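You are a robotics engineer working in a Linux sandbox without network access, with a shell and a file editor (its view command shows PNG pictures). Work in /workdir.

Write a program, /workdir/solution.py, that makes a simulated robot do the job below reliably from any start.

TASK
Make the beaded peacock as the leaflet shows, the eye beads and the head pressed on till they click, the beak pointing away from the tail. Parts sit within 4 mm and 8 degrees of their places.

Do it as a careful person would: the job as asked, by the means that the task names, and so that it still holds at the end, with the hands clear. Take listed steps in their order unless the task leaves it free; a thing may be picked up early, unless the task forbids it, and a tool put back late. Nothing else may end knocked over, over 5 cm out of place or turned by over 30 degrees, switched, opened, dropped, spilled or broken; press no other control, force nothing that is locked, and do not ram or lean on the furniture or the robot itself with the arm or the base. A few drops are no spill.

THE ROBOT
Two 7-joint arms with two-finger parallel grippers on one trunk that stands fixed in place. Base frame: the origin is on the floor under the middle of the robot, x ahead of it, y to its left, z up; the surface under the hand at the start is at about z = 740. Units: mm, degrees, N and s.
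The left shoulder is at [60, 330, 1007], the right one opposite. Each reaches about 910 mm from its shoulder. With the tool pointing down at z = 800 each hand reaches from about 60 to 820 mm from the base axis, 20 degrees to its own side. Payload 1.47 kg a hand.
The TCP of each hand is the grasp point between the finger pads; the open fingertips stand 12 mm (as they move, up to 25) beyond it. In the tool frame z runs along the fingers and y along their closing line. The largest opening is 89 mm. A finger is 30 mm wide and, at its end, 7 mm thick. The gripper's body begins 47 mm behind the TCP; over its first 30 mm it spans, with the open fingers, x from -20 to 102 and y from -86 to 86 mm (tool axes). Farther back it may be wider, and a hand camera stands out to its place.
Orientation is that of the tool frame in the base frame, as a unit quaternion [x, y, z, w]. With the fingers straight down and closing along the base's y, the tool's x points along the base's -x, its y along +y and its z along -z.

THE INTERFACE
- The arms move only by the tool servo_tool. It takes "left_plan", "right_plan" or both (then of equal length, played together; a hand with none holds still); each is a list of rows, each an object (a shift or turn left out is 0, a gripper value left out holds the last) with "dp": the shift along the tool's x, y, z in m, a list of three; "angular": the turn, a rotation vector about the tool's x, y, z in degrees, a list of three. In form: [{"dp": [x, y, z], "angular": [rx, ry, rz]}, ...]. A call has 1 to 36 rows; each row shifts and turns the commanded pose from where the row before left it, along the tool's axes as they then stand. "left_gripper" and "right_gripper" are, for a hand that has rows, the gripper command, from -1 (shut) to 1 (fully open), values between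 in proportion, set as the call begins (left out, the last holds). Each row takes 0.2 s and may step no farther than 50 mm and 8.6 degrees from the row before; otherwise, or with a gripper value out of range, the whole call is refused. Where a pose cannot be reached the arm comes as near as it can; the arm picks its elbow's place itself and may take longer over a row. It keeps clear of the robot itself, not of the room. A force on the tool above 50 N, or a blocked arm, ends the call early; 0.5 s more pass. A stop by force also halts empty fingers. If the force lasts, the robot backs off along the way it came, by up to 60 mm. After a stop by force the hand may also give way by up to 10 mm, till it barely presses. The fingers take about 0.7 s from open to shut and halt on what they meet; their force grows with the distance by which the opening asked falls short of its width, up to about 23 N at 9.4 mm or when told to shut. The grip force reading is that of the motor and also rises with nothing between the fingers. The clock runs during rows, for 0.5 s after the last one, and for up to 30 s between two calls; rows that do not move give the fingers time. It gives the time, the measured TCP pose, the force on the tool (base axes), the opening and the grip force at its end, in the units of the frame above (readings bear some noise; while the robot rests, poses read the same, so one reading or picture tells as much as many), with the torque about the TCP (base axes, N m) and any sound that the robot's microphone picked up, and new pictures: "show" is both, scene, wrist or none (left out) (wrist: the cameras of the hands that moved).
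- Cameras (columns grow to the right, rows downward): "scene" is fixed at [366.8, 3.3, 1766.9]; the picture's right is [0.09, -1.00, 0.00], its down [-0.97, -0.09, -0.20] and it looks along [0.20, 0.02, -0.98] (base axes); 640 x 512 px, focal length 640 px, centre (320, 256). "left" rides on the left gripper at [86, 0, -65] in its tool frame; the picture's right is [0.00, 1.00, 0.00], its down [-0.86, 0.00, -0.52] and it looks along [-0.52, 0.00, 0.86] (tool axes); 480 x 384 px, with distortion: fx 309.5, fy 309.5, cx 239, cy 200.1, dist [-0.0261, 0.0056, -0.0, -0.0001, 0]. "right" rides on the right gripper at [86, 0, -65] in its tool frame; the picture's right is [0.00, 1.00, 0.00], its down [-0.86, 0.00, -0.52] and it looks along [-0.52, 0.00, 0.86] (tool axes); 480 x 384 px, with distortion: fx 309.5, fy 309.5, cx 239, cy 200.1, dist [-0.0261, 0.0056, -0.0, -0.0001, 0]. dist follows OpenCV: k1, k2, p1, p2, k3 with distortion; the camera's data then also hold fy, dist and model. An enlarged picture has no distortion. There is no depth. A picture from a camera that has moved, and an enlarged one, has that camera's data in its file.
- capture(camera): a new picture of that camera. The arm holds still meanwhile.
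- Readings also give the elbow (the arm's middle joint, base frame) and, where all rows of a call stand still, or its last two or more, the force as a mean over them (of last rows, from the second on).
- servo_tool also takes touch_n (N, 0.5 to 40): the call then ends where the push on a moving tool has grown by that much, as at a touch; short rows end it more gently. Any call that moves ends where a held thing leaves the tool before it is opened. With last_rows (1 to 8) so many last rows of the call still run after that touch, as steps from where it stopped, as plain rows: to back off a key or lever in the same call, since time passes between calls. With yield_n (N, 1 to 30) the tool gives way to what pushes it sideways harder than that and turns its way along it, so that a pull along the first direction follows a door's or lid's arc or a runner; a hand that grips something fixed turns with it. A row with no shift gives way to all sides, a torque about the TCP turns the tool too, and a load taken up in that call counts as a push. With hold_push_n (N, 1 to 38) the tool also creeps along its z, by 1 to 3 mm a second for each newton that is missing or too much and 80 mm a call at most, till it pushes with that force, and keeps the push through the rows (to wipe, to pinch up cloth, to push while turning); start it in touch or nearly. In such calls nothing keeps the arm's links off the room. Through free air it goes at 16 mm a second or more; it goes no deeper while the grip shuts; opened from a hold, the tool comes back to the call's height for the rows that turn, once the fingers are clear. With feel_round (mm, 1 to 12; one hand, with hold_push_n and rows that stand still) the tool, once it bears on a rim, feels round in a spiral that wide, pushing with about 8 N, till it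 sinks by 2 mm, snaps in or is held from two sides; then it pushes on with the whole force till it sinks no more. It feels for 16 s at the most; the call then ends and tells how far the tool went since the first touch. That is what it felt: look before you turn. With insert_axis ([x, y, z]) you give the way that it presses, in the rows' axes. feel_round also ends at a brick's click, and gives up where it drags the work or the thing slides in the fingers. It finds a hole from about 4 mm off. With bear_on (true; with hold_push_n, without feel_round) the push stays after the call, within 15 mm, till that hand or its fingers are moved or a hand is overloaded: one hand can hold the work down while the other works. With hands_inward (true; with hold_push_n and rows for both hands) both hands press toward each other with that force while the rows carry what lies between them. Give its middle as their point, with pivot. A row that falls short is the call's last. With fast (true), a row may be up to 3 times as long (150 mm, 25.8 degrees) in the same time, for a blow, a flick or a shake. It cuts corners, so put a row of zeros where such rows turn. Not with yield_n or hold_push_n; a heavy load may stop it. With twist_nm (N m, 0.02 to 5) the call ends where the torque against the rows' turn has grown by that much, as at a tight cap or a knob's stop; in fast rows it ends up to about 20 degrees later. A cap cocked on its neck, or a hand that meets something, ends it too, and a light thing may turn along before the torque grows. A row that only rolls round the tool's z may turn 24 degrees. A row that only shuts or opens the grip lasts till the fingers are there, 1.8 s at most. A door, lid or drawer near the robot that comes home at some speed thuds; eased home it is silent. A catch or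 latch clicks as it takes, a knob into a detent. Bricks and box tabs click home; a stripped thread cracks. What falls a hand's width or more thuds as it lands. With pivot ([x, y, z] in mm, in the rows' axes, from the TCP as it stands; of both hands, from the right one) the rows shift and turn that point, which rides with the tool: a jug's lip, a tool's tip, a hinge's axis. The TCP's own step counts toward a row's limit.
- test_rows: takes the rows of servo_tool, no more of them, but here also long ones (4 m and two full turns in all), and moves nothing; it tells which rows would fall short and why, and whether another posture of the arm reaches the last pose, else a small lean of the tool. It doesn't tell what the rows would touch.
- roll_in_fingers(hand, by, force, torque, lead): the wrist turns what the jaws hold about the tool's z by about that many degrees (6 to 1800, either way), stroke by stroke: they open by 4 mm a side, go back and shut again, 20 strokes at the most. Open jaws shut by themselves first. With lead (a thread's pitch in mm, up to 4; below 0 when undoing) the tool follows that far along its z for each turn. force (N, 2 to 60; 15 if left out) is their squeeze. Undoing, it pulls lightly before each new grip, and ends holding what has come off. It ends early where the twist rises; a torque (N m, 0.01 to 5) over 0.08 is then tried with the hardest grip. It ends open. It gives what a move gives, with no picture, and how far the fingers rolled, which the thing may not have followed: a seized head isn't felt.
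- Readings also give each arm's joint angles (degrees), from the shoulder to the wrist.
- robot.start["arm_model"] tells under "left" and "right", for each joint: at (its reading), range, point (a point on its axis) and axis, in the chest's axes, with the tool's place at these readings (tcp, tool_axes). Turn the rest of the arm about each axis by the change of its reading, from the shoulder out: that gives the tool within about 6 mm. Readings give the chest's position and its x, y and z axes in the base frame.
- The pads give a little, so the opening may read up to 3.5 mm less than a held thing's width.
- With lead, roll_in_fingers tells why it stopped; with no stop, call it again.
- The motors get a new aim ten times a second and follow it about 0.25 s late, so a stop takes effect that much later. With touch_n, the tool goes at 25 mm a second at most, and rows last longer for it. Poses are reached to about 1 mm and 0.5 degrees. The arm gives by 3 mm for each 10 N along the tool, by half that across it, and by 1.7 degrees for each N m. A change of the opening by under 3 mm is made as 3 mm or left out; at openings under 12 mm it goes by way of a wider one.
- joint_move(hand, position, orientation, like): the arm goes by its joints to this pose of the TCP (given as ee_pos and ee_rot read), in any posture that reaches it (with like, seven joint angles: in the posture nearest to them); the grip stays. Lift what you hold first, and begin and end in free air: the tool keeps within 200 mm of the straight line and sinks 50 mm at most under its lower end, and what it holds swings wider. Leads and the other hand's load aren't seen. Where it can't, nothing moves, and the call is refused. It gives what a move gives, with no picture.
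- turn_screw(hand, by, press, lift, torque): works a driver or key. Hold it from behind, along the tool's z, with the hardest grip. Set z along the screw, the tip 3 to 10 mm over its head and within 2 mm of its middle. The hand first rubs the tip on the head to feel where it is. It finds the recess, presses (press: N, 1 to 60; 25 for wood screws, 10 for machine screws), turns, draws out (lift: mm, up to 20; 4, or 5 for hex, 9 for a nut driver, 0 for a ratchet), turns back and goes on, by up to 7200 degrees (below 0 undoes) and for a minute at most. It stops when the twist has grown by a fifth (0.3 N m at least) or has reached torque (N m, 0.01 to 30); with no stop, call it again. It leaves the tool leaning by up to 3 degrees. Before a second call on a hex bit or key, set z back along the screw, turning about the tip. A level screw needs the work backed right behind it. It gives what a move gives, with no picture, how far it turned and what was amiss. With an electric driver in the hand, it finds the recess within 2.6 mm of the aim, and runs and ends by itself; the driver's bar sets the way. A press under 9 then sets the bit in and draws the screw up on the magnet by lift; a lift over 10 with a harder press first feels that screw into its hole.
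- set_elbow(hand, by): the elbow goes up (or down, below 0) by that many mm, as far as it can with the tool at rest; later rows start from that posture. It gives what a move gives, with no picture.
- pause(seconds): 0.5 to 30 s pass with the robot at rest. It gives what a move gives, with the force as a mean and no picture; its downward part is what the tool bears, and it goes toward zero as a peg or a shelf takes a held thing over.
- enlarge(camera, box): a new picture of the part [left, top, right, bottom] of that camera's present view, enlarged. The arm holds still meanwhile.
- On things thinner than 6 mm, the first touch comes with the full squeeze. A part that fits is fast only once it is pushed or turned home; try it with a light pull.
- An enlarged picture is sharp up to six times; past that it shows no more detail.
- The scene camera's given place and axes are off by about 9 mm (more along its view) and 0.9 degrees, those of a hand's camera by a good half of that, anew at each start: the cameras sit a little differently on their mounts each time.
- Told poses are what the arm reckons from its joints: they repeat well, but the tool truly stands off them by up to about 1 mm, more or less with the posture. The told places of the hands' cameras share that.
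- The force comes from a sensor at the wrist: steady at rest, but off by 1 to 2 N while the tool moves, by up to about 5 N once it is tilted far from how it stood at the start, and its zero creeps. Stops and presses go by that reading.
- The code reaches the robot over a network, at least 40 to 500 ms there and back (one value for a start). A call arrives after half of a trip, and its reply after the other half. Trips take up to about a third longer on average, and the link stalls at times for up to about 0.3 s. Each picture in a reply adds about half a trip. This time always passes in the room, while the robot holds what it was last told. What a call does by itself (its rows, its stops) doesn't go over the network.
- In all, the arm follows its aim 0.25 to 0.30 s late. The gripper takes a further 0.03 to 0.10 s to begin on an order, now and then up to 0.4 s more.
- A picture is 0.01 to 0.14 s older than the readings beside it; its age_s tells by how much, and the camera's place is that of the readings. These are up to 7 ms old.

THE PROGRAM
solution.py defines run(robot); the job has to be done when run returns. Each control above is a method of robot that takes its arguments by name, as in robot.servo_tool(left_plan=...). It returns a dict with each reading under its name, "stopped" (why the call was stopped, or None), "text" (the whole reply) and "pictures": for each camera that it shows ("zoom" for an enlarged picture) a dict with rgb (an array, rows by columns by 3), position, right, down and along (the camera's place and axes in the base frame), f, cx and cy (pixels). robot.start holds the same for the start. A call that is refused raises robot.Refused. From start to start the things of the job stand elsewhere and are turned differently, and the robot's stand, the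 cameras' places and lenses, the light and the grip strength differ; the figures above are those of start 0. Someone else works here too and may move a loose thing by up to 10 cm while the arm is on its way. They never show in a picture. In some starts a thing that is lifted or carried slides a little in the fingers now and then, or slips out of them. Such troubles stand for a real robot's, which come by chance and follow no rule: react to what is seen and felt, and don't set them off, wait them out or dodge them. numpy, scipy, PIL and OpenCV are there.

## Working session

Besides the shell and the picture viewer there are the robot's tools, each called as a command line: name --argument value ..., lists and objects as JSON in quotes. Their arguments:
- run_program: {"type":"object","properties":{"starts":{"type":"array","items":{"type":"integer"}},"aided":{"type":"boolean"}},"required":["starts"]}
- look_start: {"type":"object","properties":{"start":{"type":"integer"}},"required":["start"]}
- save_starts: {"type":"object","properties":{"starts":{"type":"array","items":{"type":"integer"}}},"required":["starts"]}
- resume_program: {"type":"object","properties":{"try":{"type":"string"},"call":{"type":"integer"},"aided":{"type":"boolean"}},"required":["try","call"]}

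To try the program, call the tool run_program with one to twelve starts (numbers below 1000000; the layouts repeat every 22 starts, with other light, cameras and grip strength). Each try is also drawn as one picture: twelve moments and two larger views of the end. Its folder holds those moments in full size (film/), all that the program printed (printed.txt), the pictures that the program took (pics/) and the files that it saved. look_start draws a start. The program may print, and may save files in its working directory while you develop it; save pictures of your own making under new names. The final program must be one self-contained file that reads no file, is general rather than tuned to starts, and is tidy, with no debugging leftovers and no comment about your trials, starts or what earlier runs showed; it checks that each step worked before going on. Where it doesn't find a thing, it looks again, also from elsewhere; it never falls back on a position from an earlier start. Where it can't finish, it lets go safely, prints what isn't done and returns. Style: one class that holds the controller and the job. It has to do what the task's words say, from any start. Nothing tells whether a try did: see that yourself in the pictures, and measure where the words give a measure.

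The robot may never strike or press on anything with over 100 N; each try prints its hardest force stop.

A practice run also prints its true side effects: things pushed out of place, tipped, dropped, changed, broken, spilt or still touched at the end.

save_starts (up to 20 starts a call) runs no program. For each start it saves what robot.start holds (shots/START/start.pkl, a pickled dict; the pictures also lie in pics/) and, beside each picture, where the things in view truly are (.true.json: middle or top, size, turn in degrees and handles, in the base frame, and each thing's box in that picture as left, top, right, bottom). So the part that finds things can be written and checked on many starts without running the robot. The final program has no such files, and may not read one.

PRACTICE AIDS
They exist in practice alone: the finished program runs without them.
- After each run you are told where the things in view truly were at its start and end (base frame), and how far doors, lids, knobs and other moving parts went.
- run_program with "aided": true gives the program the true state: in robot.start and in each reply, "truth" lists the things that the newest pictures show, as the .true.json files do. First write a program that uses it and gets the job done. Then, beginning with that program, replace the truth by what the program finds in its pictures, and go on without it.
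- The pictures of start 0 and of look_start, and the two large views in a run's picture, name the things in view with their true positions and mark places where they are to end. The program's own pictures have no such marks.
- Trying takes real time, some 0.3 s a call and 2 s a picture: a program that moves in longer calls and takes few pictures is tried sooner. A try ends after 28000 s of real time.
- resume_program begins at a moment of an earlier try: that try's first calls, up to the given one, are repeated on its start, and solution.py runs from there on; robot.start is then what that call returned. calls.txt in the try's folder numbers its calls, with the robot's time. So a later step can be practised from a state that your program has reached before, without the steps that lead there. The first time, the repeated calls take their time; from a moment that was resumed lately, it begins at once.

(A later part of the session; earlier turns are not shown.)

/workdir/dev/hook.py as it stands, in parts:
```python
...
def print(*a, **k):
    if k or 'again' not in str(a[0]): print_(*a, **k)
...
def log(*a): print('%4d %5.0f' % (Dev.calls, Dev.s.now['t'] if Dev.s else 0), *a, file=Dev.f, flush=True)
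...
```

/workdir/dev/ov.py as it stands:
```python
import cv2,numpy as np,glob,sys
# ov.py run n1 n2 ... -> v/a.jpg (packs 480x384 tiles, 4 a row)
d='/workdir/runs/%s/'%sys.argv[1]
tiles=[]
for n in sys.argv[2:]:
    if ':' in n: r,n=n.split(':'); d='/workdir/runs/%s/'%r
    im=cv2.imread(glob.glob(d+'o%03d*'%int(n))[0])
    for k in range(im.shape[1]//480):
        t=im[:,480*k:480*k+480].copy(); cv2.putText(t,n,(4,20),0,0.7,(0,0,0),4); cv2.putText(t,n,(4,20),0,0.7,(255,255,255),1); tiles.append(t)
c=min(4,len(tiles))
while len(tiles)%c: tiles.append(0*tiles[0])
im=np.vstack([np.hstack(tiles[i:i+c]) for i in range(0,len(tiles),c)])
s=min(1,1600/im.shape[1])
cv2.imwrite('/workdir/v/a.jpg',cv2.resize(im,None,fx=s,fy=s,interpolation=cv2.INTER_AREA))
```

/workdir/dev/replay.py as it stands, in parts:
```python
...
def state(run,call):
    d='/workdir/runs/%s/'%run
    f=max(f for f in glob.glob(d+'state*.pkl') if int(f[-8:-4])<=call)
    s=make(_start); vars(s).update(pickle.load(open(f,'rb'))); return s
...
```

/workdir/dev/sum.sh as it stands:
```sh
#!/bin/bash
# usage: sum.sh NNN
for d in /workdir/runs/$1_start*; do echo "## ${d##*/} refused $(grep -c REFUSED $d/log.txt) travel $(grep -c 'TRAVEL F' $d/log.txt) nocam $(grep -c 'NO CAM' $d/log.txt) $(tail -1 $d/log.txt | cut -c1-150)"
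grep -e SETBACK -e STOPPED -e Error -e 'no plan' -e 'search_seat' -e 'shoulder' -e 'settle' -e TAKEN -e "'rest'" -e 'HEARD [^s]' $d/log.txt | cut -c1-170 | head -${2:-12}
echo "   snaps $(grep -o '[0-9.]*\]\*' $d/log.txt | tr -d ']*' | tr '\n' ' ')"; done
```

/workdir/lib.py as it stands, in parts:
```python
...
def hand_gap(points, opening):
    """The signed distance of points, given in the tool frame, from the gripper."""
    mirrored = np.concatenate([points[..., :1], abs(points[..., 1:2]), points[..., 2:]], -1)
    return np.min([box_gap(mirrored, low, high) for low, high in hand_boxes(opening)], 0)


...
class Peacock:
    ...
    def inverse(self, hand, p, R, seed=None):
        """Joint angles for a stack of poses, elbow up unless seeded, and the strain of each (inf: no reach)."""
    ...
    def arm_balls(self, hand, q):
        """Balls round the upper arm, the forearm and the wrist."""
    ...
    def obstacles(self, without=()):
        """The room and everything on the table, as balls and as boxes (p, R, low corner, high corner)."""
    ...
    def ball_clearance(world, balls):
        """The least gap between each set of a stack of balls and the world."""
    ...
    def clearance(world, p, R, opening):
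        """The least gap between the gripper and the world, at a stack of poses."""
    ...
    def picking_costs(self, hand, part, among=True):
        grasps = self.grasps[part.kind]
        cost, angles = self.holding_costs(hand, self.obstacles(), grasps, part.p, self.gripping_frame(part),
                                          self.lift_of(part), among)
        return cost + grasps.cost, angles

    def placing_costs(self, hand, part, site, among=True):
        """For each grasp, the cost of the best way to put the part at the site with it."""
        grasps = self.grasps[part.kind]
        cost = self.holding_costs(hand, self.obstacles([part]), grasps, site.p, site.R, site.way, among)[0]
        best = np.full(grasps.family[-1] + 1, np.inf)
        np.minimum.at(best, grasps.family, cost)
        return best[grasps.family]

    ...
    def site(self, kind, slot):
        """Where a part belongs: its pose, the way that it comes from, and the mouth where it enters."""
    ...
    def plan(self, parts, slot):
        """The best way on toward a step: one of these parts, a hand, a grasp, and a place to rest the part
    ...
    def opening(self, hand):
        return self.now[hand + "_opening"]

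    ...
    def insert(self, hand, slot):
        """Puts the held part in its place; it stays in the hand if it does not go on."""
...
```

```bash
cd /workdir && dev/sum.sh 022 16 | cut -c1-190
```

```text
## 022_start23 refused 0 travel 3 nocam 0  756  1608 end cpu 272 MB 1174 []
 298   668 SETBACK navy 2 the navy is no longer there
 551  1178 SETBACK eye 3 the eye needs another grasp
 574  1234 search_fingers 0.63 against 0.52 [-0.0, 0.1, -0.1] TAKEN
 593  1260 == plan eye 2 right cost 11.8 [737.6, -243.6, 753.7] up -0.28 slant 120 h -3 w 27.2 gc 1.3 ('rest', [440.0, 0.0, 753.6], 'up 0.0') cpu 8
 638  1369 search_fingers 0.74 against 0.53 [-0.4, -0.4, -0.1] TAKEN
 701  1500 SETBACK head None the part cannot be placed in this grip
   snaps 15.8 14.5 14.8 17.7 17.3 6.7 
## 022_start24 refused 3 travel 0 nocam 0  760  1253 end cpu 241 MB 1337 []
 237   395 SETBACK quill 2 the quill did not go on
 384   644 SETBACK teal 3 the fingers did not close on the teal
 539   898 search_fingers 0.63 against 0.55 [0.9, -0.1, 0.6] TAKEN
 693  1156 SETBACK head None the head has shifted in the fingers
 693  1156 SETBACK head None the part cannot be placed in this grip
   snaps 14.8 14.2 16.1 15.9 17.3 7.2 
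## 022_start26 refused 1 travel 2 nocam 0 1044  1870 end cpu 411 MB 1328 []
  68   131 HEARD thud
  71   135 SETBACK quill 0 the quill is not at its place
 226   428 == plan quill 2 right cost 18.6 [619.6, 48.4, 745.9] up 0.06 slant 90 h -12 w 11.6 gc 4.5 ('rest', [380.0, -60.0, 745.7], 'up 0.0') cpu 8
 608  1069 search_fingers 0.60 against 0.51 [0.8, -0.4, 0.1] TAKEN
 608  1069 SETBACK eye 2 the eye has shifted in the fingers
 691  1222 SETBACK head None the head has shifted in the fingers
 691  1222 SETBACK head None the part cannot be placed in this grip
 699  1236 SETBACK head None the head was set down as it came
 746  1339 SETBACK head None the head has shifted in the fingers
 746  1339 SETBACK head None the part cannot be placed in this grip
 781  1410 SETBACK head None the head has shifted in the fingers
 781  1410 SETBACK head None the part cannot be placed in this grip
 789  1425 SETBACK head None the head was set down as it came
 805  1448 HEARD thud
 818  1470 search_seat head None quill set 0.74
 846  1517 search_seat head None quill set 0.74
   snaps 16.9 15.2 16.8 16.6 17.4 10.7 
## 022_start28 refused 1 travel 6 nocam 0  984  1850 end cpu 472 MB 1346 []
 174   324 STOPPED joint_move stopped (left hand): the held thing left the tool; the commanded pose is now the measured one
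 174   327 SETBACK quill 2 the quill has left the fingers
 197   362 == no plan quill 2
 207   402 SETBACK quill 2 the quill had to be drawn into the open
 230   439 == no plan quill 2
 240   480 SETBACK quill 2 the quill had to be drawn into the open
 263   516 == no plan quill 2
 272   557 SETBACK quill 2 the quill had to be drawn into the open
 294   591 == no plan quill 2
 304   630 SETBACK quill 2 the quill had to be drawn into the open
 327   664 == no plan quill 2
 337   703 SETBACK quill 2 the quill had to be drawn into the open
 360   737 == no plan quill 2
 370   774 SETBACK quill 2 the quill had to be drawn into the open
 393   807 == no plan quill 2
 402   842 SETBACK quill 2 the quill had to be drawn into the open
   snaps 18.6 16.0 15.7 15.8 15.3 8.7 
## 022_start31 refused 0 travel 7 nocam 0  676  1347 end cpu 246 MB 1310 []
 228   497 SETBACK navy 4 the navy needs another grasp
 329   698 SETBACK teal 3 the teal is no longer there
 609  1216 SETBACK head None the hand did not get there
   snaps 16.0 15.7 18.6 18.8 16.1 39.4 
## 022_start37 refused 1 travel 2 nocam 0  897  1526 end cpu 313 MB 1245 []
 369   668 SETBACK navy 4 the navy is no longer there
 426   767 == plan navy 2 left cost 15.5 [827.8, 504.9, 749.2] up -0.01 slant 120 h 0 w 18.5 gc 3.6 ('rest', [380.0, 0.0, 749.2], 'up 0.0') cpu 7
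 445   808 SETBACK navy 2 the navy is no longer there
 737  1261 == no plan eye 2
 750  1290 SETBACK eye 2 the eye had to be drawn into the open
 817  1398 SETBACK body None the hand did not get there
 818  1401 SETBACK body None the hand did not get there
   snaps 15.3 15.6 16.2 17.0 16.4 7.9 
## 022_start40 refused 0 travel 3 nocam 0  789  1443 end cpu 321 MB 1165 []
  80   159 SETBACK quill 4 the quill is no longer there
 475   856 search_fingers 0.58 against 0.48 [0.1, -0.0, 0.2] TAKEN
 475   856 SETBACK eye 1 the eye has shifted in the fingers
 557   989 == no plan eye 2
 570  1023 SETBACK eye 2 the eye had to be drawn into the open
 614  1109 SETBACK eye 2 the eye has shifted in the fingers
 614  1109 SETBACK eye 2 the part cannot be placed in this grip
 684  1228 search_fingers 0.62 against 0.48 [-0.1, 0.1, -0.6] TAKEN
 694  1242 == plan head None right cost 9.4 [636.2, -264.4, 759.1] up 0.00 slant 60 h 0 w 15.8 gc 0.7 ('rest', [440.0, 0.0, 770.0], 'up 1.0') cpu 15
 704  1274 SETBACK head None the head needs another grasp
 704  1274 == plan head None right cost 16.9 [636.1, -264.7, 758.3] up 0.05 slant 90 h -8 w 17.4 gc 0.7 ('rest', [440.0, 0.0, 750.4], 'up 0.0') cpu 15
 720  1316 == plan head None left cost 8.6 [439.8, 0.3, 750.3] up 0.03 slant 60 h 0 w 15.8 gc 0.7 ('rest', [440.0, 0.0, 770.0], 'up 1.0') cpu 15
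   snaps 16.6 15.3 12.1 18.3 15.4 9.1 
## 022_start43 refused 1 travel 0 nocam 0  689  1179 end cpu 239 MB 1258 []
 270   482 search_fingers 0.66 against 0.55 [0.5, -0.4, 0.1] TAKEN
 474   803 SETBACK eye 3 the eye needs another grasp
 474   803 == plan eye 3 right cost 11.4 [805.0, -145.2, 754.0] up -0.02 slant 120 h -3 w 27.2 gc 1.3 ('rest', [440.0, 0.0, 753.6], 'up 0.0') cpu 9
 529   896 == plan eye 2 right cost 13.9 [805.3, -74.2, 753.7] up -0.02 slant 105 h -3 w 27.2 gc 3.6 ('rest', [440.0, 0.0, 753.6], 'up 0.0') cpu 8
 622  1047 == plan head None left cost 8.6 [572.2, -69.3, 750.4] up 0.02 slant 60 h 0 w 15.8 gc 0.7 ('rest', [440.0, 0.0, 770.0], 'up 1.0') cpu 15
   snaps 14.7 14.4 12.2 15.4 15.1 7.0 
```

```bash
cd /workdir && awk '$1>=40 && $1<=100' runs/022_start26/log.txt | cut -c1-420; echo ...; awk '$1>=672' runs/022_start26/log.txt | grep -v -e feathers -e ' survey$' | cut -c1-330; grep -n -i 'force\|stop' runs/022_start26/calls.txt | head
```

```text
  43    75 surveyed ([592.4, -46.4, 740.3], -90.1, 'agree 0.84') missing [] [('body', 530, -376, 761), ('eye', 751, -353, 753), ('eye', 582, -299, 762), ('eye', 702, -359, 762), ('eye', 619, -372, 762), ('teal', 711, 61, 757), ('navy', 765, 128, 757), ('teal', 533, 141, 757), ('head', 573, -250, 757), ('quill', 682, 224, 799), ('navy', 590, 265, 766), ('navy', 749, 255, 757), ('quill', 682, 98, 799), ('quill', 682, 1
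  43    75 == plan quill 0 left cost 0.8 [682.1, 265.9, 799.1] up 1.00 slant 45 h 26 w 4.0 gc 0.0 None cpu 6
  48    97 check quill moved [-1.3, -0.3, 0.3] agree 0.56 of 48 o001
  51   103 took opening 4.0 of 4.0 grip 25.2
  56   112 TRAVEL FAILED right [488.3, 143.9, 914.2] at [429.9, -360.2, 1029.9] q [-4.5, -41.5, -1.2, 151.4, 2.4, 43.7, -6.9] want [76.1, 59.3, -12.7, 60.7, -57.8, 95.6, 84.8] None
  64   127 sight grip [-0.6, 0.1, -0.8] [-0.5, -0.4, -0.9] mouth [-0.0, -1.5, 0.1] plinth [0.2, -1.6, 0.1] doubt 0.81 [([1, 72, 82, 83], [7, 104, 107, 109]), ([168, 256, 1, 1], [200, 286, 344, 277])] o002
  67   131 thread True opening 4.0 [-0.5 0.1 25.4] F[-0.3 -0.0 0.1] | [0.0 0.2 -0.6] F[-0.2 -0.1 0.2]
  67   131 push_home True opening 4.0 
  68   131 HEARD thud
  71   135 confirm [-0.9, 0.9, -0.1] tilt 1.5  [0, 6] [51, 141] o003
  71   135 SETBACK quill 0 the quill is not at its place
  71   135 survey
  96   181 surveyed ([524.2, -38.1, 740.0], -84.0, 'agree 0.89') missing [] [('body', 529, -376, 761), ('eye', 740, -260, 754), ('eye', 581, -298, 763), ('eye', 749, -352, 754), ('eye', 701, -357, 763), ('eye', 617, -372, 763), ('teal', 711, 60, 757), ('navy', 765, 128, 757), ('head', 572, -250, 759), ('teal', 532, 141, 757), ('quill', 682, 143, 799), ('quill', 682, 101, 799), ('quill', 681, 226, 799), ('navy', 589, 
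  96   181 == plan quill 0 left cost 0.8 [681.3, 226.1, 799.2] up 1.00 slant 30 h 26 w 4.0 gc 0.0 None cpu 6
...
 676  1189 check head moved [0.3, -0.4, -0.2] agree 0.79 of 170 o055
 679  1196 took opening 16.4 of 17.4 grip 27.9
 691  1222 sight grip [-1.5, 0.6, 0.9] [0.2, 0.2, 1.3] mouth [0.3, 0.5, 0.2] plinth [0.3, 0.4, 0.2] doubt 0.51 [([58, 78, 59, 80], [107, 108, 104, 116]), ([155, 130, 92, 117], [209, 177, 163, 240])] o056
 691  1222 SETBACK head None the head has shifted in the fingers
 691  1222 SETBACK head None the part cannot be placed in this grip
 699  1236 SETBACK head None the head was set down as it came
 724  1272 surveyed ([524.2, -37.8, 740.4], -84.0, 'agree 0.84') missing [] [('head', 408, -19, 750)]
 724  1272 == plan head None left cost 10.2 [407.6, -19.0, 750.2] up 0.01 slant 75 h -4 w 17.4 gc 0.7 None cpu 14
 731  1302 check head moved [0.3, -0.5, 0.1] agree 0.75 of 167 o057
 734  1310 took opening 16.0 of 17.4 grip 27.4
 744  1328 REFUSED joint_move {'position': [442.0, 8.9, 978.3], 'like': [49.9, 0.8, -0.1, 118.4, -27.7, 54.4, -23.8]} right [34.3, -13.7, 2.6, 136.9, -10.2, 31.8, -2.5] it found no way there; nothing moved
 746  1339 sight grip [-0.3, -0.0, 2.4] [-2.1, 1.7, -0.1] mouth [0.9, -0.4, 0.3] plinth [0.9, -0.5, 0.3] doubt 0.42 [([47, 69, 76, 101], [97, 98, 109, 130]), ([151, 81, 208, 238], [208, 179, 231, 287])] o058
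 746  1339 SETBACK head None the head has shifted in the fingers
 746  1339 SETBACK head None the part cannot be placed in this grip
 758  1358 check head moved [-0.2, 0.0, 0.2] agree 0.87 of 165 o059
 758  1358 == plan head None right cost 9.3 [379.9, -60.0, 748.9] up 0.01 slant 75 h -4 w 17.4 gc 0.7 None cpu 13
 766  1384 check head moved [-0.2, -0.4, 0.2] agree 0.88 of 170 o060
 769  1390 took opening 16.4 of 17.4 grip 28.2
 781  1410 sight grip [-0.3, 0.6, 0.6] [-3.3, 0.2, 0.5] mouth [-0.1, 0.7, 0.1] plinth [-0.1, 0.7, 0.1] doubt 0.53 [([47, 79, 71, 69], [108, 107, 101, 114]), ([148, 113, 93, 111], [202, 178, 156, 244])] o061
 781  1410 SETBACK head None the head has shifted in the fingers
 781  1410 SETBACK head None the part cannot be placed in this grip
 789  1425 SETBACK head None the head was set down as it came
 805  1448 HEARD thud
 818  1470 search_seat head None quill set 0.74
 846  1517 search_seat head None quill set 0.74
 875  1561 surveyed ([524.4, -37.8, 740.4], -84.0, 'agree 0.86') missing [] [('head', 458, -576, 749)]
 875  1561 == plan head None right cost 9.8 [458.5, -576.4, 748.5] up 0.01 slant 75 h -4 w 17.4 gc 0.7 None cpu 14
 880  1590 check head moved [0.3, -0.3, -0.0] agree 0.85 of 170 o062
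 883  1597 took opening 16.4 of 17.4 grip 28.0
 884  1599 SETBACK head None the part cannot be placed in this grip
 894  1616 check head moved [-0.4, -0.0, 0.2] agree 0.87 of 164 o063
 894  1616 == plan head None right cost 9.4 [380.0, -79.9, 748.8] up 0.00 slant 75 h -4 w 17.4 gc 0.7 None cpu 11
 898  1631 check head moved [-0.1, -0.0, 0.2] agree 0.87 of 170 o064
 901  1637 took opening 16.4 of 17.4 grip 27.7
 913  1660 sight grip [-0.5, 0.6, 0.9] [-1.9, -0.1, -0.9] mouth [0.9, -0.0, 0.2] plinth [0.9, -0.0, 0.2] doubt 0.38 [([48, 79, 75, 82], [97, 105, 105, 120]), ([155, 134, 84, 83], [209, 184, 154, 135])] o065
 913  1660 SETBACK head None the head has shifted in the fingers
 913  1660 SETBACK head None the part cannot be placed in this grip
 921  1674 SETBACK head None the head was set down as it came
 945  1710 surveyed ([524.6, -37.9, 740.5], -84.0, 'agree 0.85') missing [] [('head', 393, -69, 750)]
 945  1710 == plan head None right cost 8.6 [392.6, -68.5, 750.4] up 0.02 slant 60 h 0 w 15.8 gc 0.7 ('rest', [380.0, -80.0, 770.0], 'up 1.0') cpu 13
 951  1736 check head moved [-0.2, 0.4, -0.1] agree 0.75 of 142 o066
 954  1742 took opening 15.2 of 15.8 grip 27.7
 965  1760 check head moved [0.3, -1.0, 0.2] agree 0.77 of 132 o067
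 965  1760 == plan head None right cost 1.4 [380.0, -81.1, 765.2] up 1.00 slant 15 h 0 w 18.5 gc 0.0 None cpu 2
 970  1774 check head moved [0.3, 0.0, 0.2] agree 0.79 of 140 o068
 973  1781 took opening 17.6 of 18.5 grip 27.8
 987  1806 search_fingers 0.56 against 0.57 [0.1, 0.2, 0.4] 
 987  1806 sight grip [-0.1, 0.4, 0.2] [-1.0, -0.3, -0.8] mouth [-0.1, -0.6, -0.0] plinth [-0.1, -0.7, -0.0] doubt 0.32 [([32, 35, 72, 23], [88, 67, 93, 38]), ([309, 162, 109, 156], [369, 224, 178, 237])] o069
1024  1844 thread True opening 17.6 [0.4 -0.8 15.3] F[0.2 -0.0 0.4] | [0.0 -0.8 10.3] F[-0.0 -0.1 0.2] | [0.1 -0.9 9.6] F[0.4 0.4 1.7] | [0.2 -1.0 9.0] F[0.5 0.3 3.0] | [0.1 -1.0 8.2] F[1.2 0.9 4.6] | [0.1 -1.0 8.5] F[-0.1 0.0 1.5] | [0.6 -0.7 15.4] F[0.1 -0.1 0.3] | [-2.9 0.0 16.0] F[0.2 -0.2 0.0] | [-2.9 -0.2 11.8] F[0.5 -0.1 
1029  1848 HEARD snap
1030  1849 push_home True opening 17.6 [1.5 -0.7 4.8] F[1.5 -0.4 6.7] | [1.8 -0.6 4.4] F[0.7 0.0 8.9] | [1.8 -0.6 3.9] F[1.7 0.6 11.0] | [1.6 -0.5 3.2] F[2.8 1.4 13.6] | [1.3 -0.5 -0.4] F[-0.7 1.1 10.7]* | [1.8 -0.3 -0.3] F[-4.9 -2.4 0.4]
1034  1853 confirm [0.6, 0.7, -0.0] tilt 0.7 roll 2 [97, 98] [123, 149] o070
1034  1853 inspect
1042  1866 inspected o071
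1044  1870 end cpu 411 MB 1328 []
```

```bash
cd /workdir && awk '$1>=595' runs/022_start31/log.txt | cut -c1-1100; grep -h 'thread' runs/022_start26/log.txt | tail -1 | cut -c300-1800; head -3 runs/022_start26/calls.txt; grep -v -e servo_tool -e enlarge -e joint_move runs/022_start26/calls.txt | head; cat runs/022_start26/printed.txt | head; ls runs/022_start26 | grep -v -e pkl -e '^o0'
```

```text
 599  1195 sight grip [-0.2, -0.5, 0.7] [0.2, -1.6, -0.3] mouth [0.4, 0.8, 0.3] plinth [0.4, 0.8, 0.3] doubt 1.18 [([69, 38, 26, 0], [86, 39, 29, 0]), ([220, 241, 199, 97], [333, 370, 318, 145])] o049
 602  1202 thread True opening 37.6 [-0.1 0.4 58.5] F[-0.2 -0.1 0.1] | [-0.2 -0.5 0.1] F[-0.1 -0.2 0.3]
 602  1202 push_home True opening 37.6 
 606  1206 confirm [0.0, -0.5, -0.2] tilt 0.4  [0, 93] [0, 107] o050
 606  1206 == plan head None right cost 6.4 [562.1, -185.9, 758.1] up -0.00 slant 90 h -8 w 17.1 gc 0.4 None cpu 4
 609  1216 TRAVEL FAILED right [569.9, -184.7, 827.6] at [649.0, 29.7, 846.1] q [40.8, 60.5, -0.8, 47.3, -27.5, 79.7, -71.2] want [10.7, 21.5, 5.6, 113.5, -2.9, 45.0, -170.5] None
 609  1216 SETBACK head None the hand did not get there
 609  1216 == plan head None left cost 7.8 [562.1, -185.9, 758.1] up -0.00 slant 75 h -4 w 17.4 gc 0.7 None cpu 14
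 610  1232 TRAVEL FAILED right [430.0, -360.0, 1030.0] at [649.1, 29.5, 846.1] q [40.8, 60.5, -0.8, 47.3, -27.5, 79.7, -71.2] want [-4.6, -41.6, -1.1, 151.5, 2.6, 43.7, -7.0] None
 610  1232 TRAVEL FAILED right [430.0, -360.0, 1030.0] at [649.1, 29.5, 846.1] q [40.8, 60.5, -0.8, 47.3, -27.5, 79.7, -71.2] want [-4.6, -41.6, -1.1, 151.5, 2.6, 43.7, -7.0] None
 618  1254 check head moved [0.3, 0.6, 0.3] agree 0.54 of 155 o051
 621  1261 took opening 16.3 of 17.4 grip 25.8
 632  1288 sight grip [0.3, 0.5, -0.1] [2.0, -0.2, 0.0] mouth [-0.2, -0.5, -0.1] plinth [-0.2, -0.5, -0.1] doubt 0.46 [([81, 71, 75], [118, 106, 114]), ([68, 123, 109], [114, 177, 243])] o052
 641  1300 thread True opening 16.3 [0.9 -0.1 15.9] F[-0.5 -0.5 -0.1] | [0.7 -0.1 10.5] F[-0.2 0.5 -0.2] | [0.5 -0.0 7.1] F[-0.5 -0.1 -2.4] | [0.7 0.0 6.2] F[-0.1 0.2 -0.9] | [0.7 0.0 6.1] F[0.0 1.1 1.6] | [0.5 -0.0 5.0] F[-0.1 -0.0 0.2] | [0.5 -0.1 5.2] F[-0.1 0.6 1.8] | [0.4 -0.0 5.1] F[0.5 1.9 5.1]
 656  1315 HEARD snap
 662  1323 push_home True opening 16.3 [0.4 -0.0 5.0] F[1.6 2.5 6.6] | [0.5 -0.0 4.5] F[1.8 3.7 8.7] | [0.6 0.1 4.2] F[1.1 2.5 10.4] | [0.5 0.2 1.7] F[1.4 2.7 10.1] | [0.6 0.2 1.4] F[1.7 4.0 13.1] | [0.6 0.3 1.3] F[2.6 4.3 15.9] | [0.6 0.4 1.2] F[2.9 5.5 18.5] | [0.8 0.5 0.8] F[2.3 4.4 20.6] | [0.8 0.5 0.7] F[2.8 5.4 23.2] | [0.7 0.6 0.6] F[3.0 6.4 25.8] | [0.7 0.6 0.5] F[3.4 7.7 28.4] | [0.8 0.7 0.3] F[4.0 9.4 31.9] | [0.9 0.7 0.4] F[3.4 8.8 34.1] | [0.9 0.8 0.3] F[3.9 10.0 36.7] | [1.0 0.9 0.2] F[4.2 11.3 39.4]* | [0.9 0.7 0.4] F[2.3 4.1 30.6] | [0.9 0.5 0.7] F[2.6 2.6 23.6] | [0.7 0.2 0.8] F[0.9 0.2 16.1] | [0.6 0.1 1.2] F[-0.7 -3.3 7.7] | [0.6 -0.0 1.5] F[-0.2 -3.3 3.5] | [0.6 -0.0 1.6] F[-0.6 -4.0 2.2]
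 666  1327 confirm [-0.2, 0.4, 0.8] tilt 0.3 roll 1 [106, 77] [149, 131] o053
 666  1327 inspect
 674  1342 feathers 0.66/281 0.66/264 0.69/264 0.74/272 0.73/279
 674  1342 inspected o054
 676  1347 end cpu 246 MB 1310 []
 | [-2.9 -0.2 11.8] F[0.5 -0.1 0.7] | [-3.0 -0.2 11.8] F[0.1 -0.2 0.8] | [-2.5 0.2 11.8] F[0.1 -0.9 2.5] | [-2.6 0.1 11.8] F[2.1 0.7 6.0] | [-2.5 0.3 11.8] F[-0.0 -0.4 1.1] | [-2.5 0.3 15.9] F[0.2 -0.0 0.7] | [-1.5 -2.6 14.3] F[0.4 -0.0 0.3] | [-1.3 -1.2 10.1] F[1.5 1.5 0.9] | [-1.2 -1.2 10.4] F[0.6 0.0 0.1] | [-1.5 -1.4 10.1] F[3.0 2.3 4.5] | [-1.1 -1.2 10.2] F[-0.9 1.6 1.0] | [-1.2 -1.4 16.5] F[0.4 -0.1 0.1] | [0.6 -2.4 15.0] F[0.3 -0.0 0.1] | [0.7 -2.8 11.5] F[0.3 -0.3 0.9] | [0.6 -2.4 11.3] F[0.3 -0.0 0.3] | [0.4 -2.5 11.1] F[-1.5 0.8 1.8] | [0.8 -2.1 10.5] F[0.2 1.0 1.6] | [0.6 -2.0 10.4] F[0.1 1.0 2.1] | [0.1 -1.3 10.1] F[-0.8 2.5 1.8] | [0.2 -1.4 10.1] F[-1.5 3.4 2.8] | [-0.0 -1.5 9.1] F[0.7 3.1 4.9] | [0.1 -1.2 9.4] F[-1.3 1.6 1.6] | [0.5 -2.3 16.0] F[0.3 -0.3 -0.2] | [1.9 0.4 15.8] F[0.5 -0.3 0.1] | [1.6 -0.6 6.6] F[-0.8 -0.8 -1.7] | [1.8 -0.6 5.3] F[0.1 -0.4 0.5] | [1.7 -0.6 5.5] F[-1.3 -2.1 2.1] | [1.8 -0.6 5.3] F[-1.5 -1.2 5.1]
1 3.7 s joint_move
2 5.6 s joint_move
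3 7.5 s joint_move
The peacock is complete.
calls.txt
film
film.png
log.txt
pics
printed.txt
solution.py
```

```bash
cd /workdir && python dev/ov.py 022_start31 52 53 022_start26:56 && cat > /tmp/a.py <<'E'
import sys;sys.path.insert(0,'/workdir/dev')
from replay import *
for run,c in (('022_start31',609),('022_start26',672),('022_start24',680),('022_start23',690)):
    s=state(run,c); part=[p for p in s.parts if p.kind=='head'][0]; plan=s.plan([part],None); i=plan.grasp; g=s.grasps['head']; site=s.site('head',None); hand=plan.hand
    w=s.obstacles([part]); p,R=site.p+site.R@g.p[i],site.R@g.R[i]
    print(run,hand,'cost %.1f'%plan.cost,plan.rest is not None,'gp',g.p[i],'z',g.R[i][:,2].round(2).tolist(),'x',g.R[i][:,0].round(2).tolist(),'open',g.opening[i],'pick %.1f place %.1f'%(s.picking_costs(hand,part)[0][i],s.placing_costs(hand,part,site)[i]))
    for op in (g.opening[i],g.width[i]):
        d=hand_gap((w.balls[:,:3]-p)@R,op)-w.balls[:,3]; k=d.argmin()
        print('   gap %.1f'%s.clearance(w,p[None],R[None],op)[0],'ball %.1f'%d[k],'in tool',(w.balls[k,:3]-p)@R,'r %.1f'%w.balls[k,3],'in site',(w.balls[k,:3]-site.p)@site.R)
    print('   retreat',[s.clearance(w,(p-d*R[:,2])[None],R[None],g.opening[i])[0].round(1) for d in (18,40)])
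    q,st=s.inverse(hand,p[None],R[None]); print('   q',q[0],st,'arm',s.ball_clearance(w,s.arm_balls(hand,q)))
E
python /tmp/a.py
```

```text
022_start31 left cost 7.8 False gp [10.4 18.  -6.7] z [-0.48, -0.84, -0.26] x [-0.13, -0.22, 0.97] open 27 pick 3.7 place 3.4
   gap 1.8 ball 1.8 in tool [-27.7  -0.3  29.4] r 16.7 in site [  0.   -0.5 -41.1]
   gap -1.3 ball -1.3 in tool [-27.7  -0.3  29.4] r 16.7 in site [  0.   -0.5 -41.1]
   retreat [np.float32(12.0), np.float32(30.0)]
   q [ 19.3  52.2   0.4 115.  -22.2 -63.    4.7] [0.1] arm [26.1]
022_start26 right cost 8.6 False gp [10.4 18.  -6.7] z [-0.48, -0.84, -0.26] x [0.13, 0.22, -0.97] open 27 pick 3.3 place 4.7
   gap 1.1 ball 1.1 in tool [26.7  0.2 28.7] r 16.7 in site [  0.2  -0.1 -39.9]
   gap -2.3 ball -2.3 in tool [26.7  0.2 28.7] r 16.7 in site [  0.2  -0.1 -39.9]
   retreat [np.float32(7.5), np.float32(13.2)]
   q [ 10.4  18.9   3.2 141.6 121.3  63.1  16.6] [0.5] arm [101.9]
022_start24 right cost 9.3 False gp [10.4 18.  -6.7] z [-0.48, -0.84, -0.26] x [0.13, 0.22, -0.97] open 27 pick 4.1 place 4.6
   gap 1.3 ball 1.3 in tool [27.5  0.5 28.3] r 16.7 in site [  0.8   0.3 -40.6]
   gap -1.9 ball -1.9 in tool [27.5  0.5 28.3] r 16.7 in site [  0.8   0.3 -40.6]
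   retreat [np.float32(7.8), np.float32(13.5)]
   q [  48.8   20.5   -2.9  138.5 -136.5   58.4  -14.1] [0.7] arm [102.1]
022_start23 right cost 12.5 False gp [12.  20.8 -1.7] z [-0.43, -0.75, -0.5] x [0.25, 0.43, -0.87] open 20 pick 6.2 place 3.3
   gap 1.6 ball 1.6 in tool [20.7  0.6 40. ] r 16.7 in site [  0.3  -0.6 -39.7]
   gap 0.4 ball 0.4 in tool [20.7  0.6 40. ] r 16.7 in site [  0.3  -0.6 -39.7]
   retreat [np.float32(17.8), np.float32(30.0)]
   q [  6.1  32.5   7.5 108.5  78.2  54.4  46.7] [0.2] arm [146.7]
```

View /workdir/v/a.jpg

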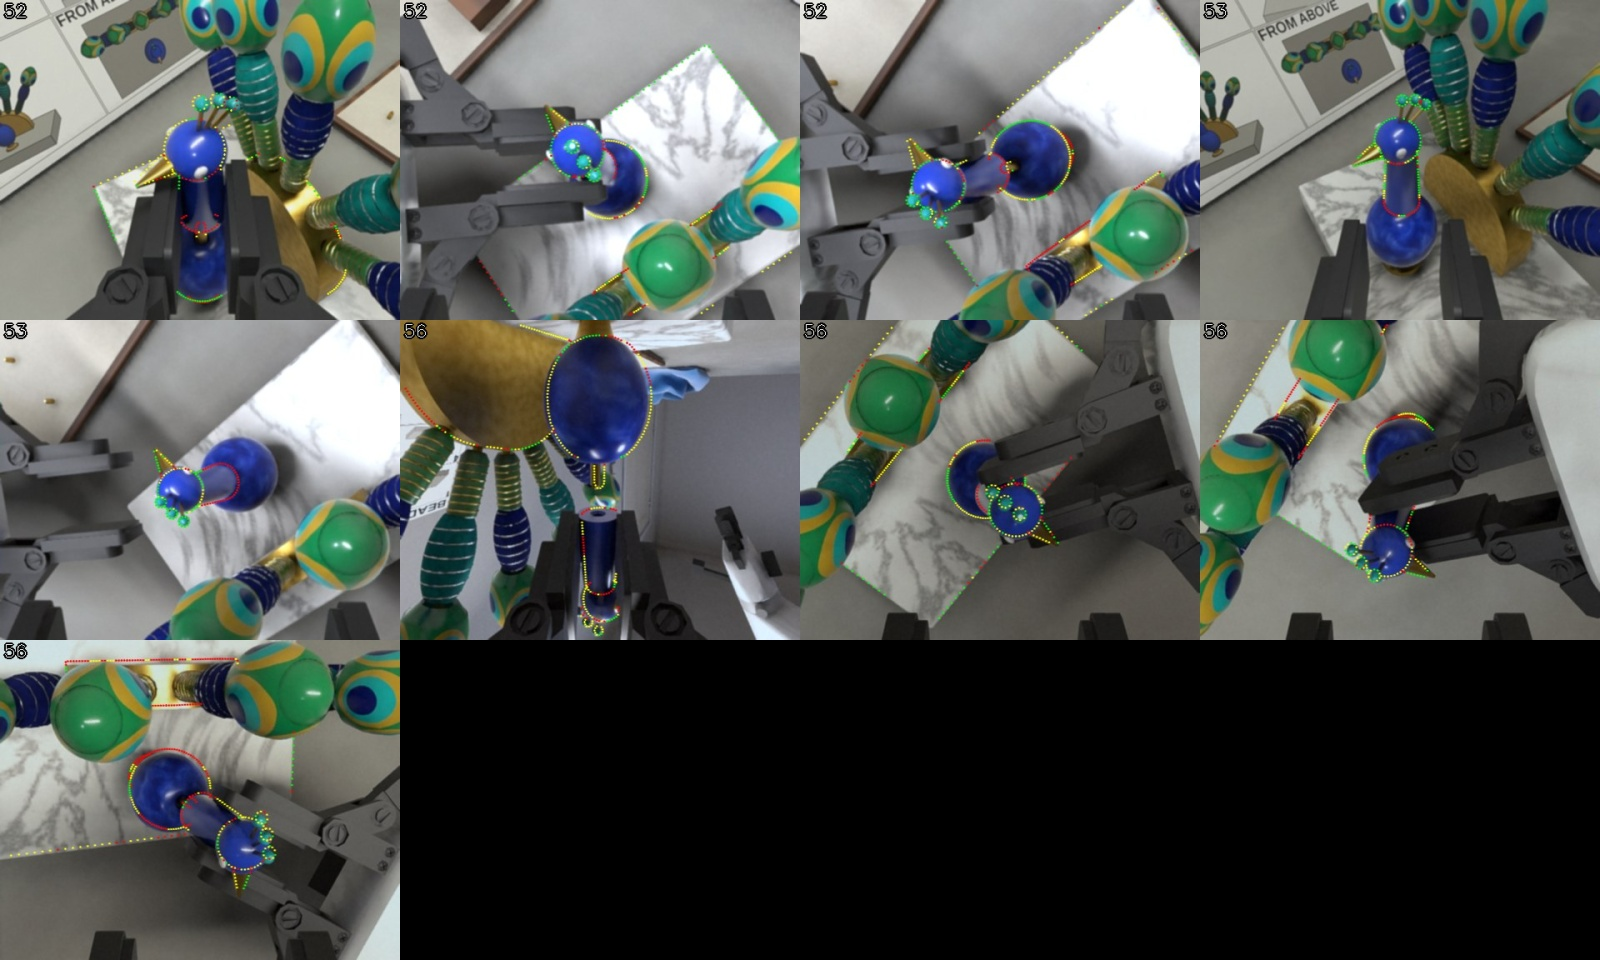

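```bash
cd /workdir && for r in 23 31 37 40; do grep -B2 'no longer there' runs/022_start$r/log.txt | cut -c1-140; done; grep -B3 -A1 'did not close\|did not go on' runs/022_start24/log.txt | cut -c1-330;  awk '$1>=165 && $1<=470' runs/022_start28/log.txt | grep -e 'comb plan' -e '== plan' -e check -e took | cut -c1-170; cat > /tmp/g.py <<'E'
import re,glob,numpy as np
v=[]
for f in sorted(glob.glob('runs/02[012]*/log.txt')):
    for l in open(f):
        m=re.search(r'sight grip .*doubt [\d.]+ (\[.*\]) o(\d+)',l)
        if m:
            c=eval(m[1]); v.append((round(c[-1][0][-1]/max(c[-1][1][-1],1),2),c[-1][1][-1],f[5:16],m[2]))
print(len(v),sorted(v)[:12])
E
python /tmp/g.py
```

```text
 292   653 == plan navy 2 left cost 2.0 [651.1, 256.9, 766.5] up 1.00 slant 15 h 0 w 18.5 gc 0.7 None cpu 2
 298   668 check navy moved [-0.0, -0.0, 0.1] agree 0.00 of 71 o022
 298   668 SETBACK navy 2 the navy is no longer there
 323   685 == plan teal 3 left cost 1.5 [622.7, 290.9, 766.4] up 1.00 slant 0 h 0 w 18.5 gc 0.2 None cpu 2
 329   698 check teal moved [0.1, 0.0, 0.2] agree 0.00 of 75 o029
 329   698 SETBACK teal 3 the teal is no longer there
 361   654 == plan navy 4 left cost 2.1 [724.7, 371.8, 757.2] up 1.00 slant 45 h 0 w 18.5 gc 0.7 None cpu 2
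 369   668 check navy moved [0.0, -0.0, -0.1] agree 0.00 of 65 o019
 369   668 SETBACK navy 4 the navy is no longer there
--
 437   794 took opening 18.4 of 18.5 grip 27.5
 445   808 check navy moved [-0.4, 1.9, 0.8] agree 0.28 of 74 o024
 445   808 SETBACK navy 2 the navy is no longer there
  72   140 == plan quill 4 left cost 0.8 [682.3, 273.4, 799.2] up 1.00 slant 45 h 26 w 4.0 gc 0.0 None cpu 5
  80   159 check quill moved [-0.6, -1.9, -0.1] agree 0.23 of 44 o004
  80   159 SETBACK quill 4 the quill is no longer there
 176   331 took opening 4.0 of 4.0 grip 24.6
 184   344 sight grip [0.7, -2.4, -1.8] [3.9, 0.7, 0.9] mouth [-0.3, 0.3, -0.0] plinth [-0.4, 0.2, -0.0] doubt 0.50 [([6, 103], [38, 116]), ([270, 232], [300, 288])] o014
 236   394 thread False opening 4.0 [-0.4 0.1 24.9] F[0.2 -0.3 -0.1] | [-0.2 0.1 23.3] F[0.0 -0.4 0.3] | [-0.2 0.1 23.3] F[-0.2 -0.1 0.5] | [-0.2 0.1 23.3] F[0.3 -0.1 2.4] | [-0.3 0.1 23.2] F[0.7 -0.1 5.2] | [0.7 0.2 23.3] F[0.2 -0.1 1.7] | [0.4 0.1 25.3] F[0.1 -0.2 -0.1] | [-1.3 -1.7 25.1] F[0.2 -0.0 -0.1] | [-1.8 -1.3 23.2] F[
 237   395 SETBACK quill 2 the quill did not go on
 250   422 sight grip [-1.1, 2.6, 1.3] [-3.8, -0.9, -1.2] mouth [0.0, -0.2, -0.1] plinth [0.1, -0.2, -0.1] doubt 0.39 [([11, 99, 100], [29, 118, 120]), ([277, 234, 223], [301, 284, 318])] o015
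--
 372   622 confirm [0.4, 0.1, 0.0] tilt 0.2  [40, 46] [64, 57] o028
 372   622 == plan teal 3 left cost 1.5 [712.9, 271.7, 757.2] up 1.00 slant 0 h 0 w 18.5 gc 0.2 None cpu 2
 379   636 check teal moved [-0.1, -0.0, 0.1] agree 0.91 of 75 o029
 384   644 SETBACK teal 3 the fingers did not close on the teal
 384   644 survey
 169   316 check quill moved [-1.1, -0.8, 0.4] agree 0.71 of 80 o013
 172   322 took opening 4.0 of 4.0 grip 24.3
 197   362 comb plan quill [623.7, 114.2, 746.3] ('left', 'cost 3.3', 'draw', [-46.0, -12.3, 0.0], 'off', [2.6, -9.9, 29.0], 'lean 30', 'open 65') cpu 2
 203   390 check quill moved [-0.7, -0.0, 0.5] agree 0.76 of 177 o014
 230   439 comb plan quill [623.9, 112.6, 746.0] ('left', 'cost 3.1', 'draw', [-46.0, -12.3, 0.0], 'off', [2.6, -9.9, 29.0], 'lean 30', 'open 65') cpu 2
 236   468 check quill moved [-1.4, 0.3, 0.4] agree 0.70 of 175 o015
 263   516 comb plan quill [622.5, 112.6, 746.3] ('left', 'cost 0.5', 'draw', [-41.2, -23.8, 0.0], 'off', [8.6, -14.9, 26.6], 'lean 30', 'open 65') cpu 2
 268   544 check quill moved [0.1, 0.2, 0.5] agree 0.61 of 180 o016
 294   591 comb plan quill [617.5, 114.2, 746.0] ('left', 'cost 3.0', 'draw', [-46.0, -12.3, 0.0], 'off', [2.6, -9.9, 29.0], 'lean 30', 'open 65') cpu 2
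 300   618 check quill moved [-0.6, 0.2, 0.2] agree 0.67 of 179 o017
 327   664 comb plan quill [604.3, 114.9, 746.1] ('left', 'cost 4.9', 'draw', [-28.0, -0.0, 0.0], 'off', [0.0, -14.0, 24.0], 'lean 0', 'open 65') cpu 2
 333   692 check quill moved [-0.3, -0.7, 0.3] agree 0.57 of 188 o018
 360   737 comb plan quill [588.9, 114.0, 745.8] ('left', 'cost 5.6', 'draw', [-28.0, -0.0, 0.0], 'off', [0.0, -10.2, 26.6], 'lean 30', 'open 65') cpu 2
 366   764 check quill moved [0.8, -0.0, 0.1] agree 0.61 of 168 o019
 393   807 comb plan quill [587.5, 113.8, 745.9] ('right', 'cost 4.5', 'draw', [-28.0, -0.0, -0.0], 'off', [0.0, -14.0, 24.0], 'lean 0', 'open 65') cpu 2
 398   832 check quill moved [0.2, 0.1, -0.0] agree 0.73 of 174 o020
 425   876 comb plan quill [568.2, 113.6, 746.1] ('right', 'cost -0.2', 'draw', [41.2, -23.8, 0.0], 'off', [-5.4, -9.3, 26.6], 'lean 30', 'open 65') cpu 1
 430   902 check quill moved [-0.1, 0.1, 0.1] agree 0.77 of 187 o021
 458   950 comb plan quill [568.4, 113.7, 746.2] ('right', 'cost 4.7', 'draw', [-28.0, -0.0, -0.0], 'off', [0.0, -14.0, 24.0], 'lean 0', 'open 65') cpu 2
 462   974 check quill moved [-0.1, -0.1, -0.1] agree 0.77 of 188 o022
368 [(0.0, 0, '020_start12', '038'), (0.0, 0, '020_start21', '053'), (0.0, 0, '020_start5/', '019'), (0.0, 0, '021_start17', '027'), (0.0, 0, '022_start43', '017'), (0.0, 1, '022_start26', '040'), (0.0, 277, '022_start26', '002'), (0.17, 35, '022_start31', '034'), (0.18, 11, '020_start5/', '022'), (0.29, 21, '020_start1/', '044'), (0.33, 24, '020_start1/', '045'), (0.38, 8, '020_start4/', '035')]
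```

```bash
cd /workdir && awk '$1>=460 && $1<=560' runs/022_start28/log.txt | grep -e 'comb plan' -e '== plan' -e check -e took -e SETB | cut -c1-170; awk '$1>=384 && $1<=425' runs/022_start24/log.txt | grep -e surveyed -e '== plan' | cut -c1-220; python dev/ov.py 022_start28 14 16 18 19 20 21 22 23 022_start24:14 022_start37:24 022_start40:4
```

```text
 462   974 check quill moved [-0.1, -0.1, -0.1] agree 0.77 of 188 o022
 466   984 SETBACK quill 2 the quill had to be drawn into the open
 489  1020 == plan quill 2 right cost 6.3 [554.0, 113.2, 745.9] up 0.00 slant 90 h 26 w 4.0 gc 3.0 None cpu 5
 494  1043 check quill moved [0.1, 0.4, -0.1] agree 0.73 of 153 o023
 497  1049 took opening 4.0 of 4.0 grip 24.0
 518  1085 == plan navy 0 left cost 1.7 [520.9, 153.2, 757.3] up 1.00 slant 0 h 0 w 18.5 gc 0.2 None cpu 3
 525  1100 check navy moved [-0.1, -0.1, 0.1] agree 0.88 of 75 o026
 528  1106 took opening 18.0 of 18.5 grip 27.0
 549  1134 == plan navy 4 right cost 2.0 [553.5, 164.3, 766.3] up 1.00 slant 60 h 0 w 18.5 gc 0.7 None cpu 5
 557  1153 check navy moved [-0.3, -0.4, -0.2] agree 0.75 of 68 o029
 560  1159 took opening 18.8 of 18.5 grip 26.7
 408   679 surveyed ([551.4, -45.9, 740.2], -141.6, 'agree 0.85') missing [] [('body', 503, -326, 770), ('eye', 696, -210, 753), ('eye', 681, -316, 754), ('eye', 577, -200, 769), ('eye', 623, -341, 763), ('eye', 470, -27
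 408   679 == plan teal 3 left cost 6.6 [716.3, 337.9, 749.3] up 0.01 slant 45 h 0 w 18.5 gc 3.0 None cpu 3
```

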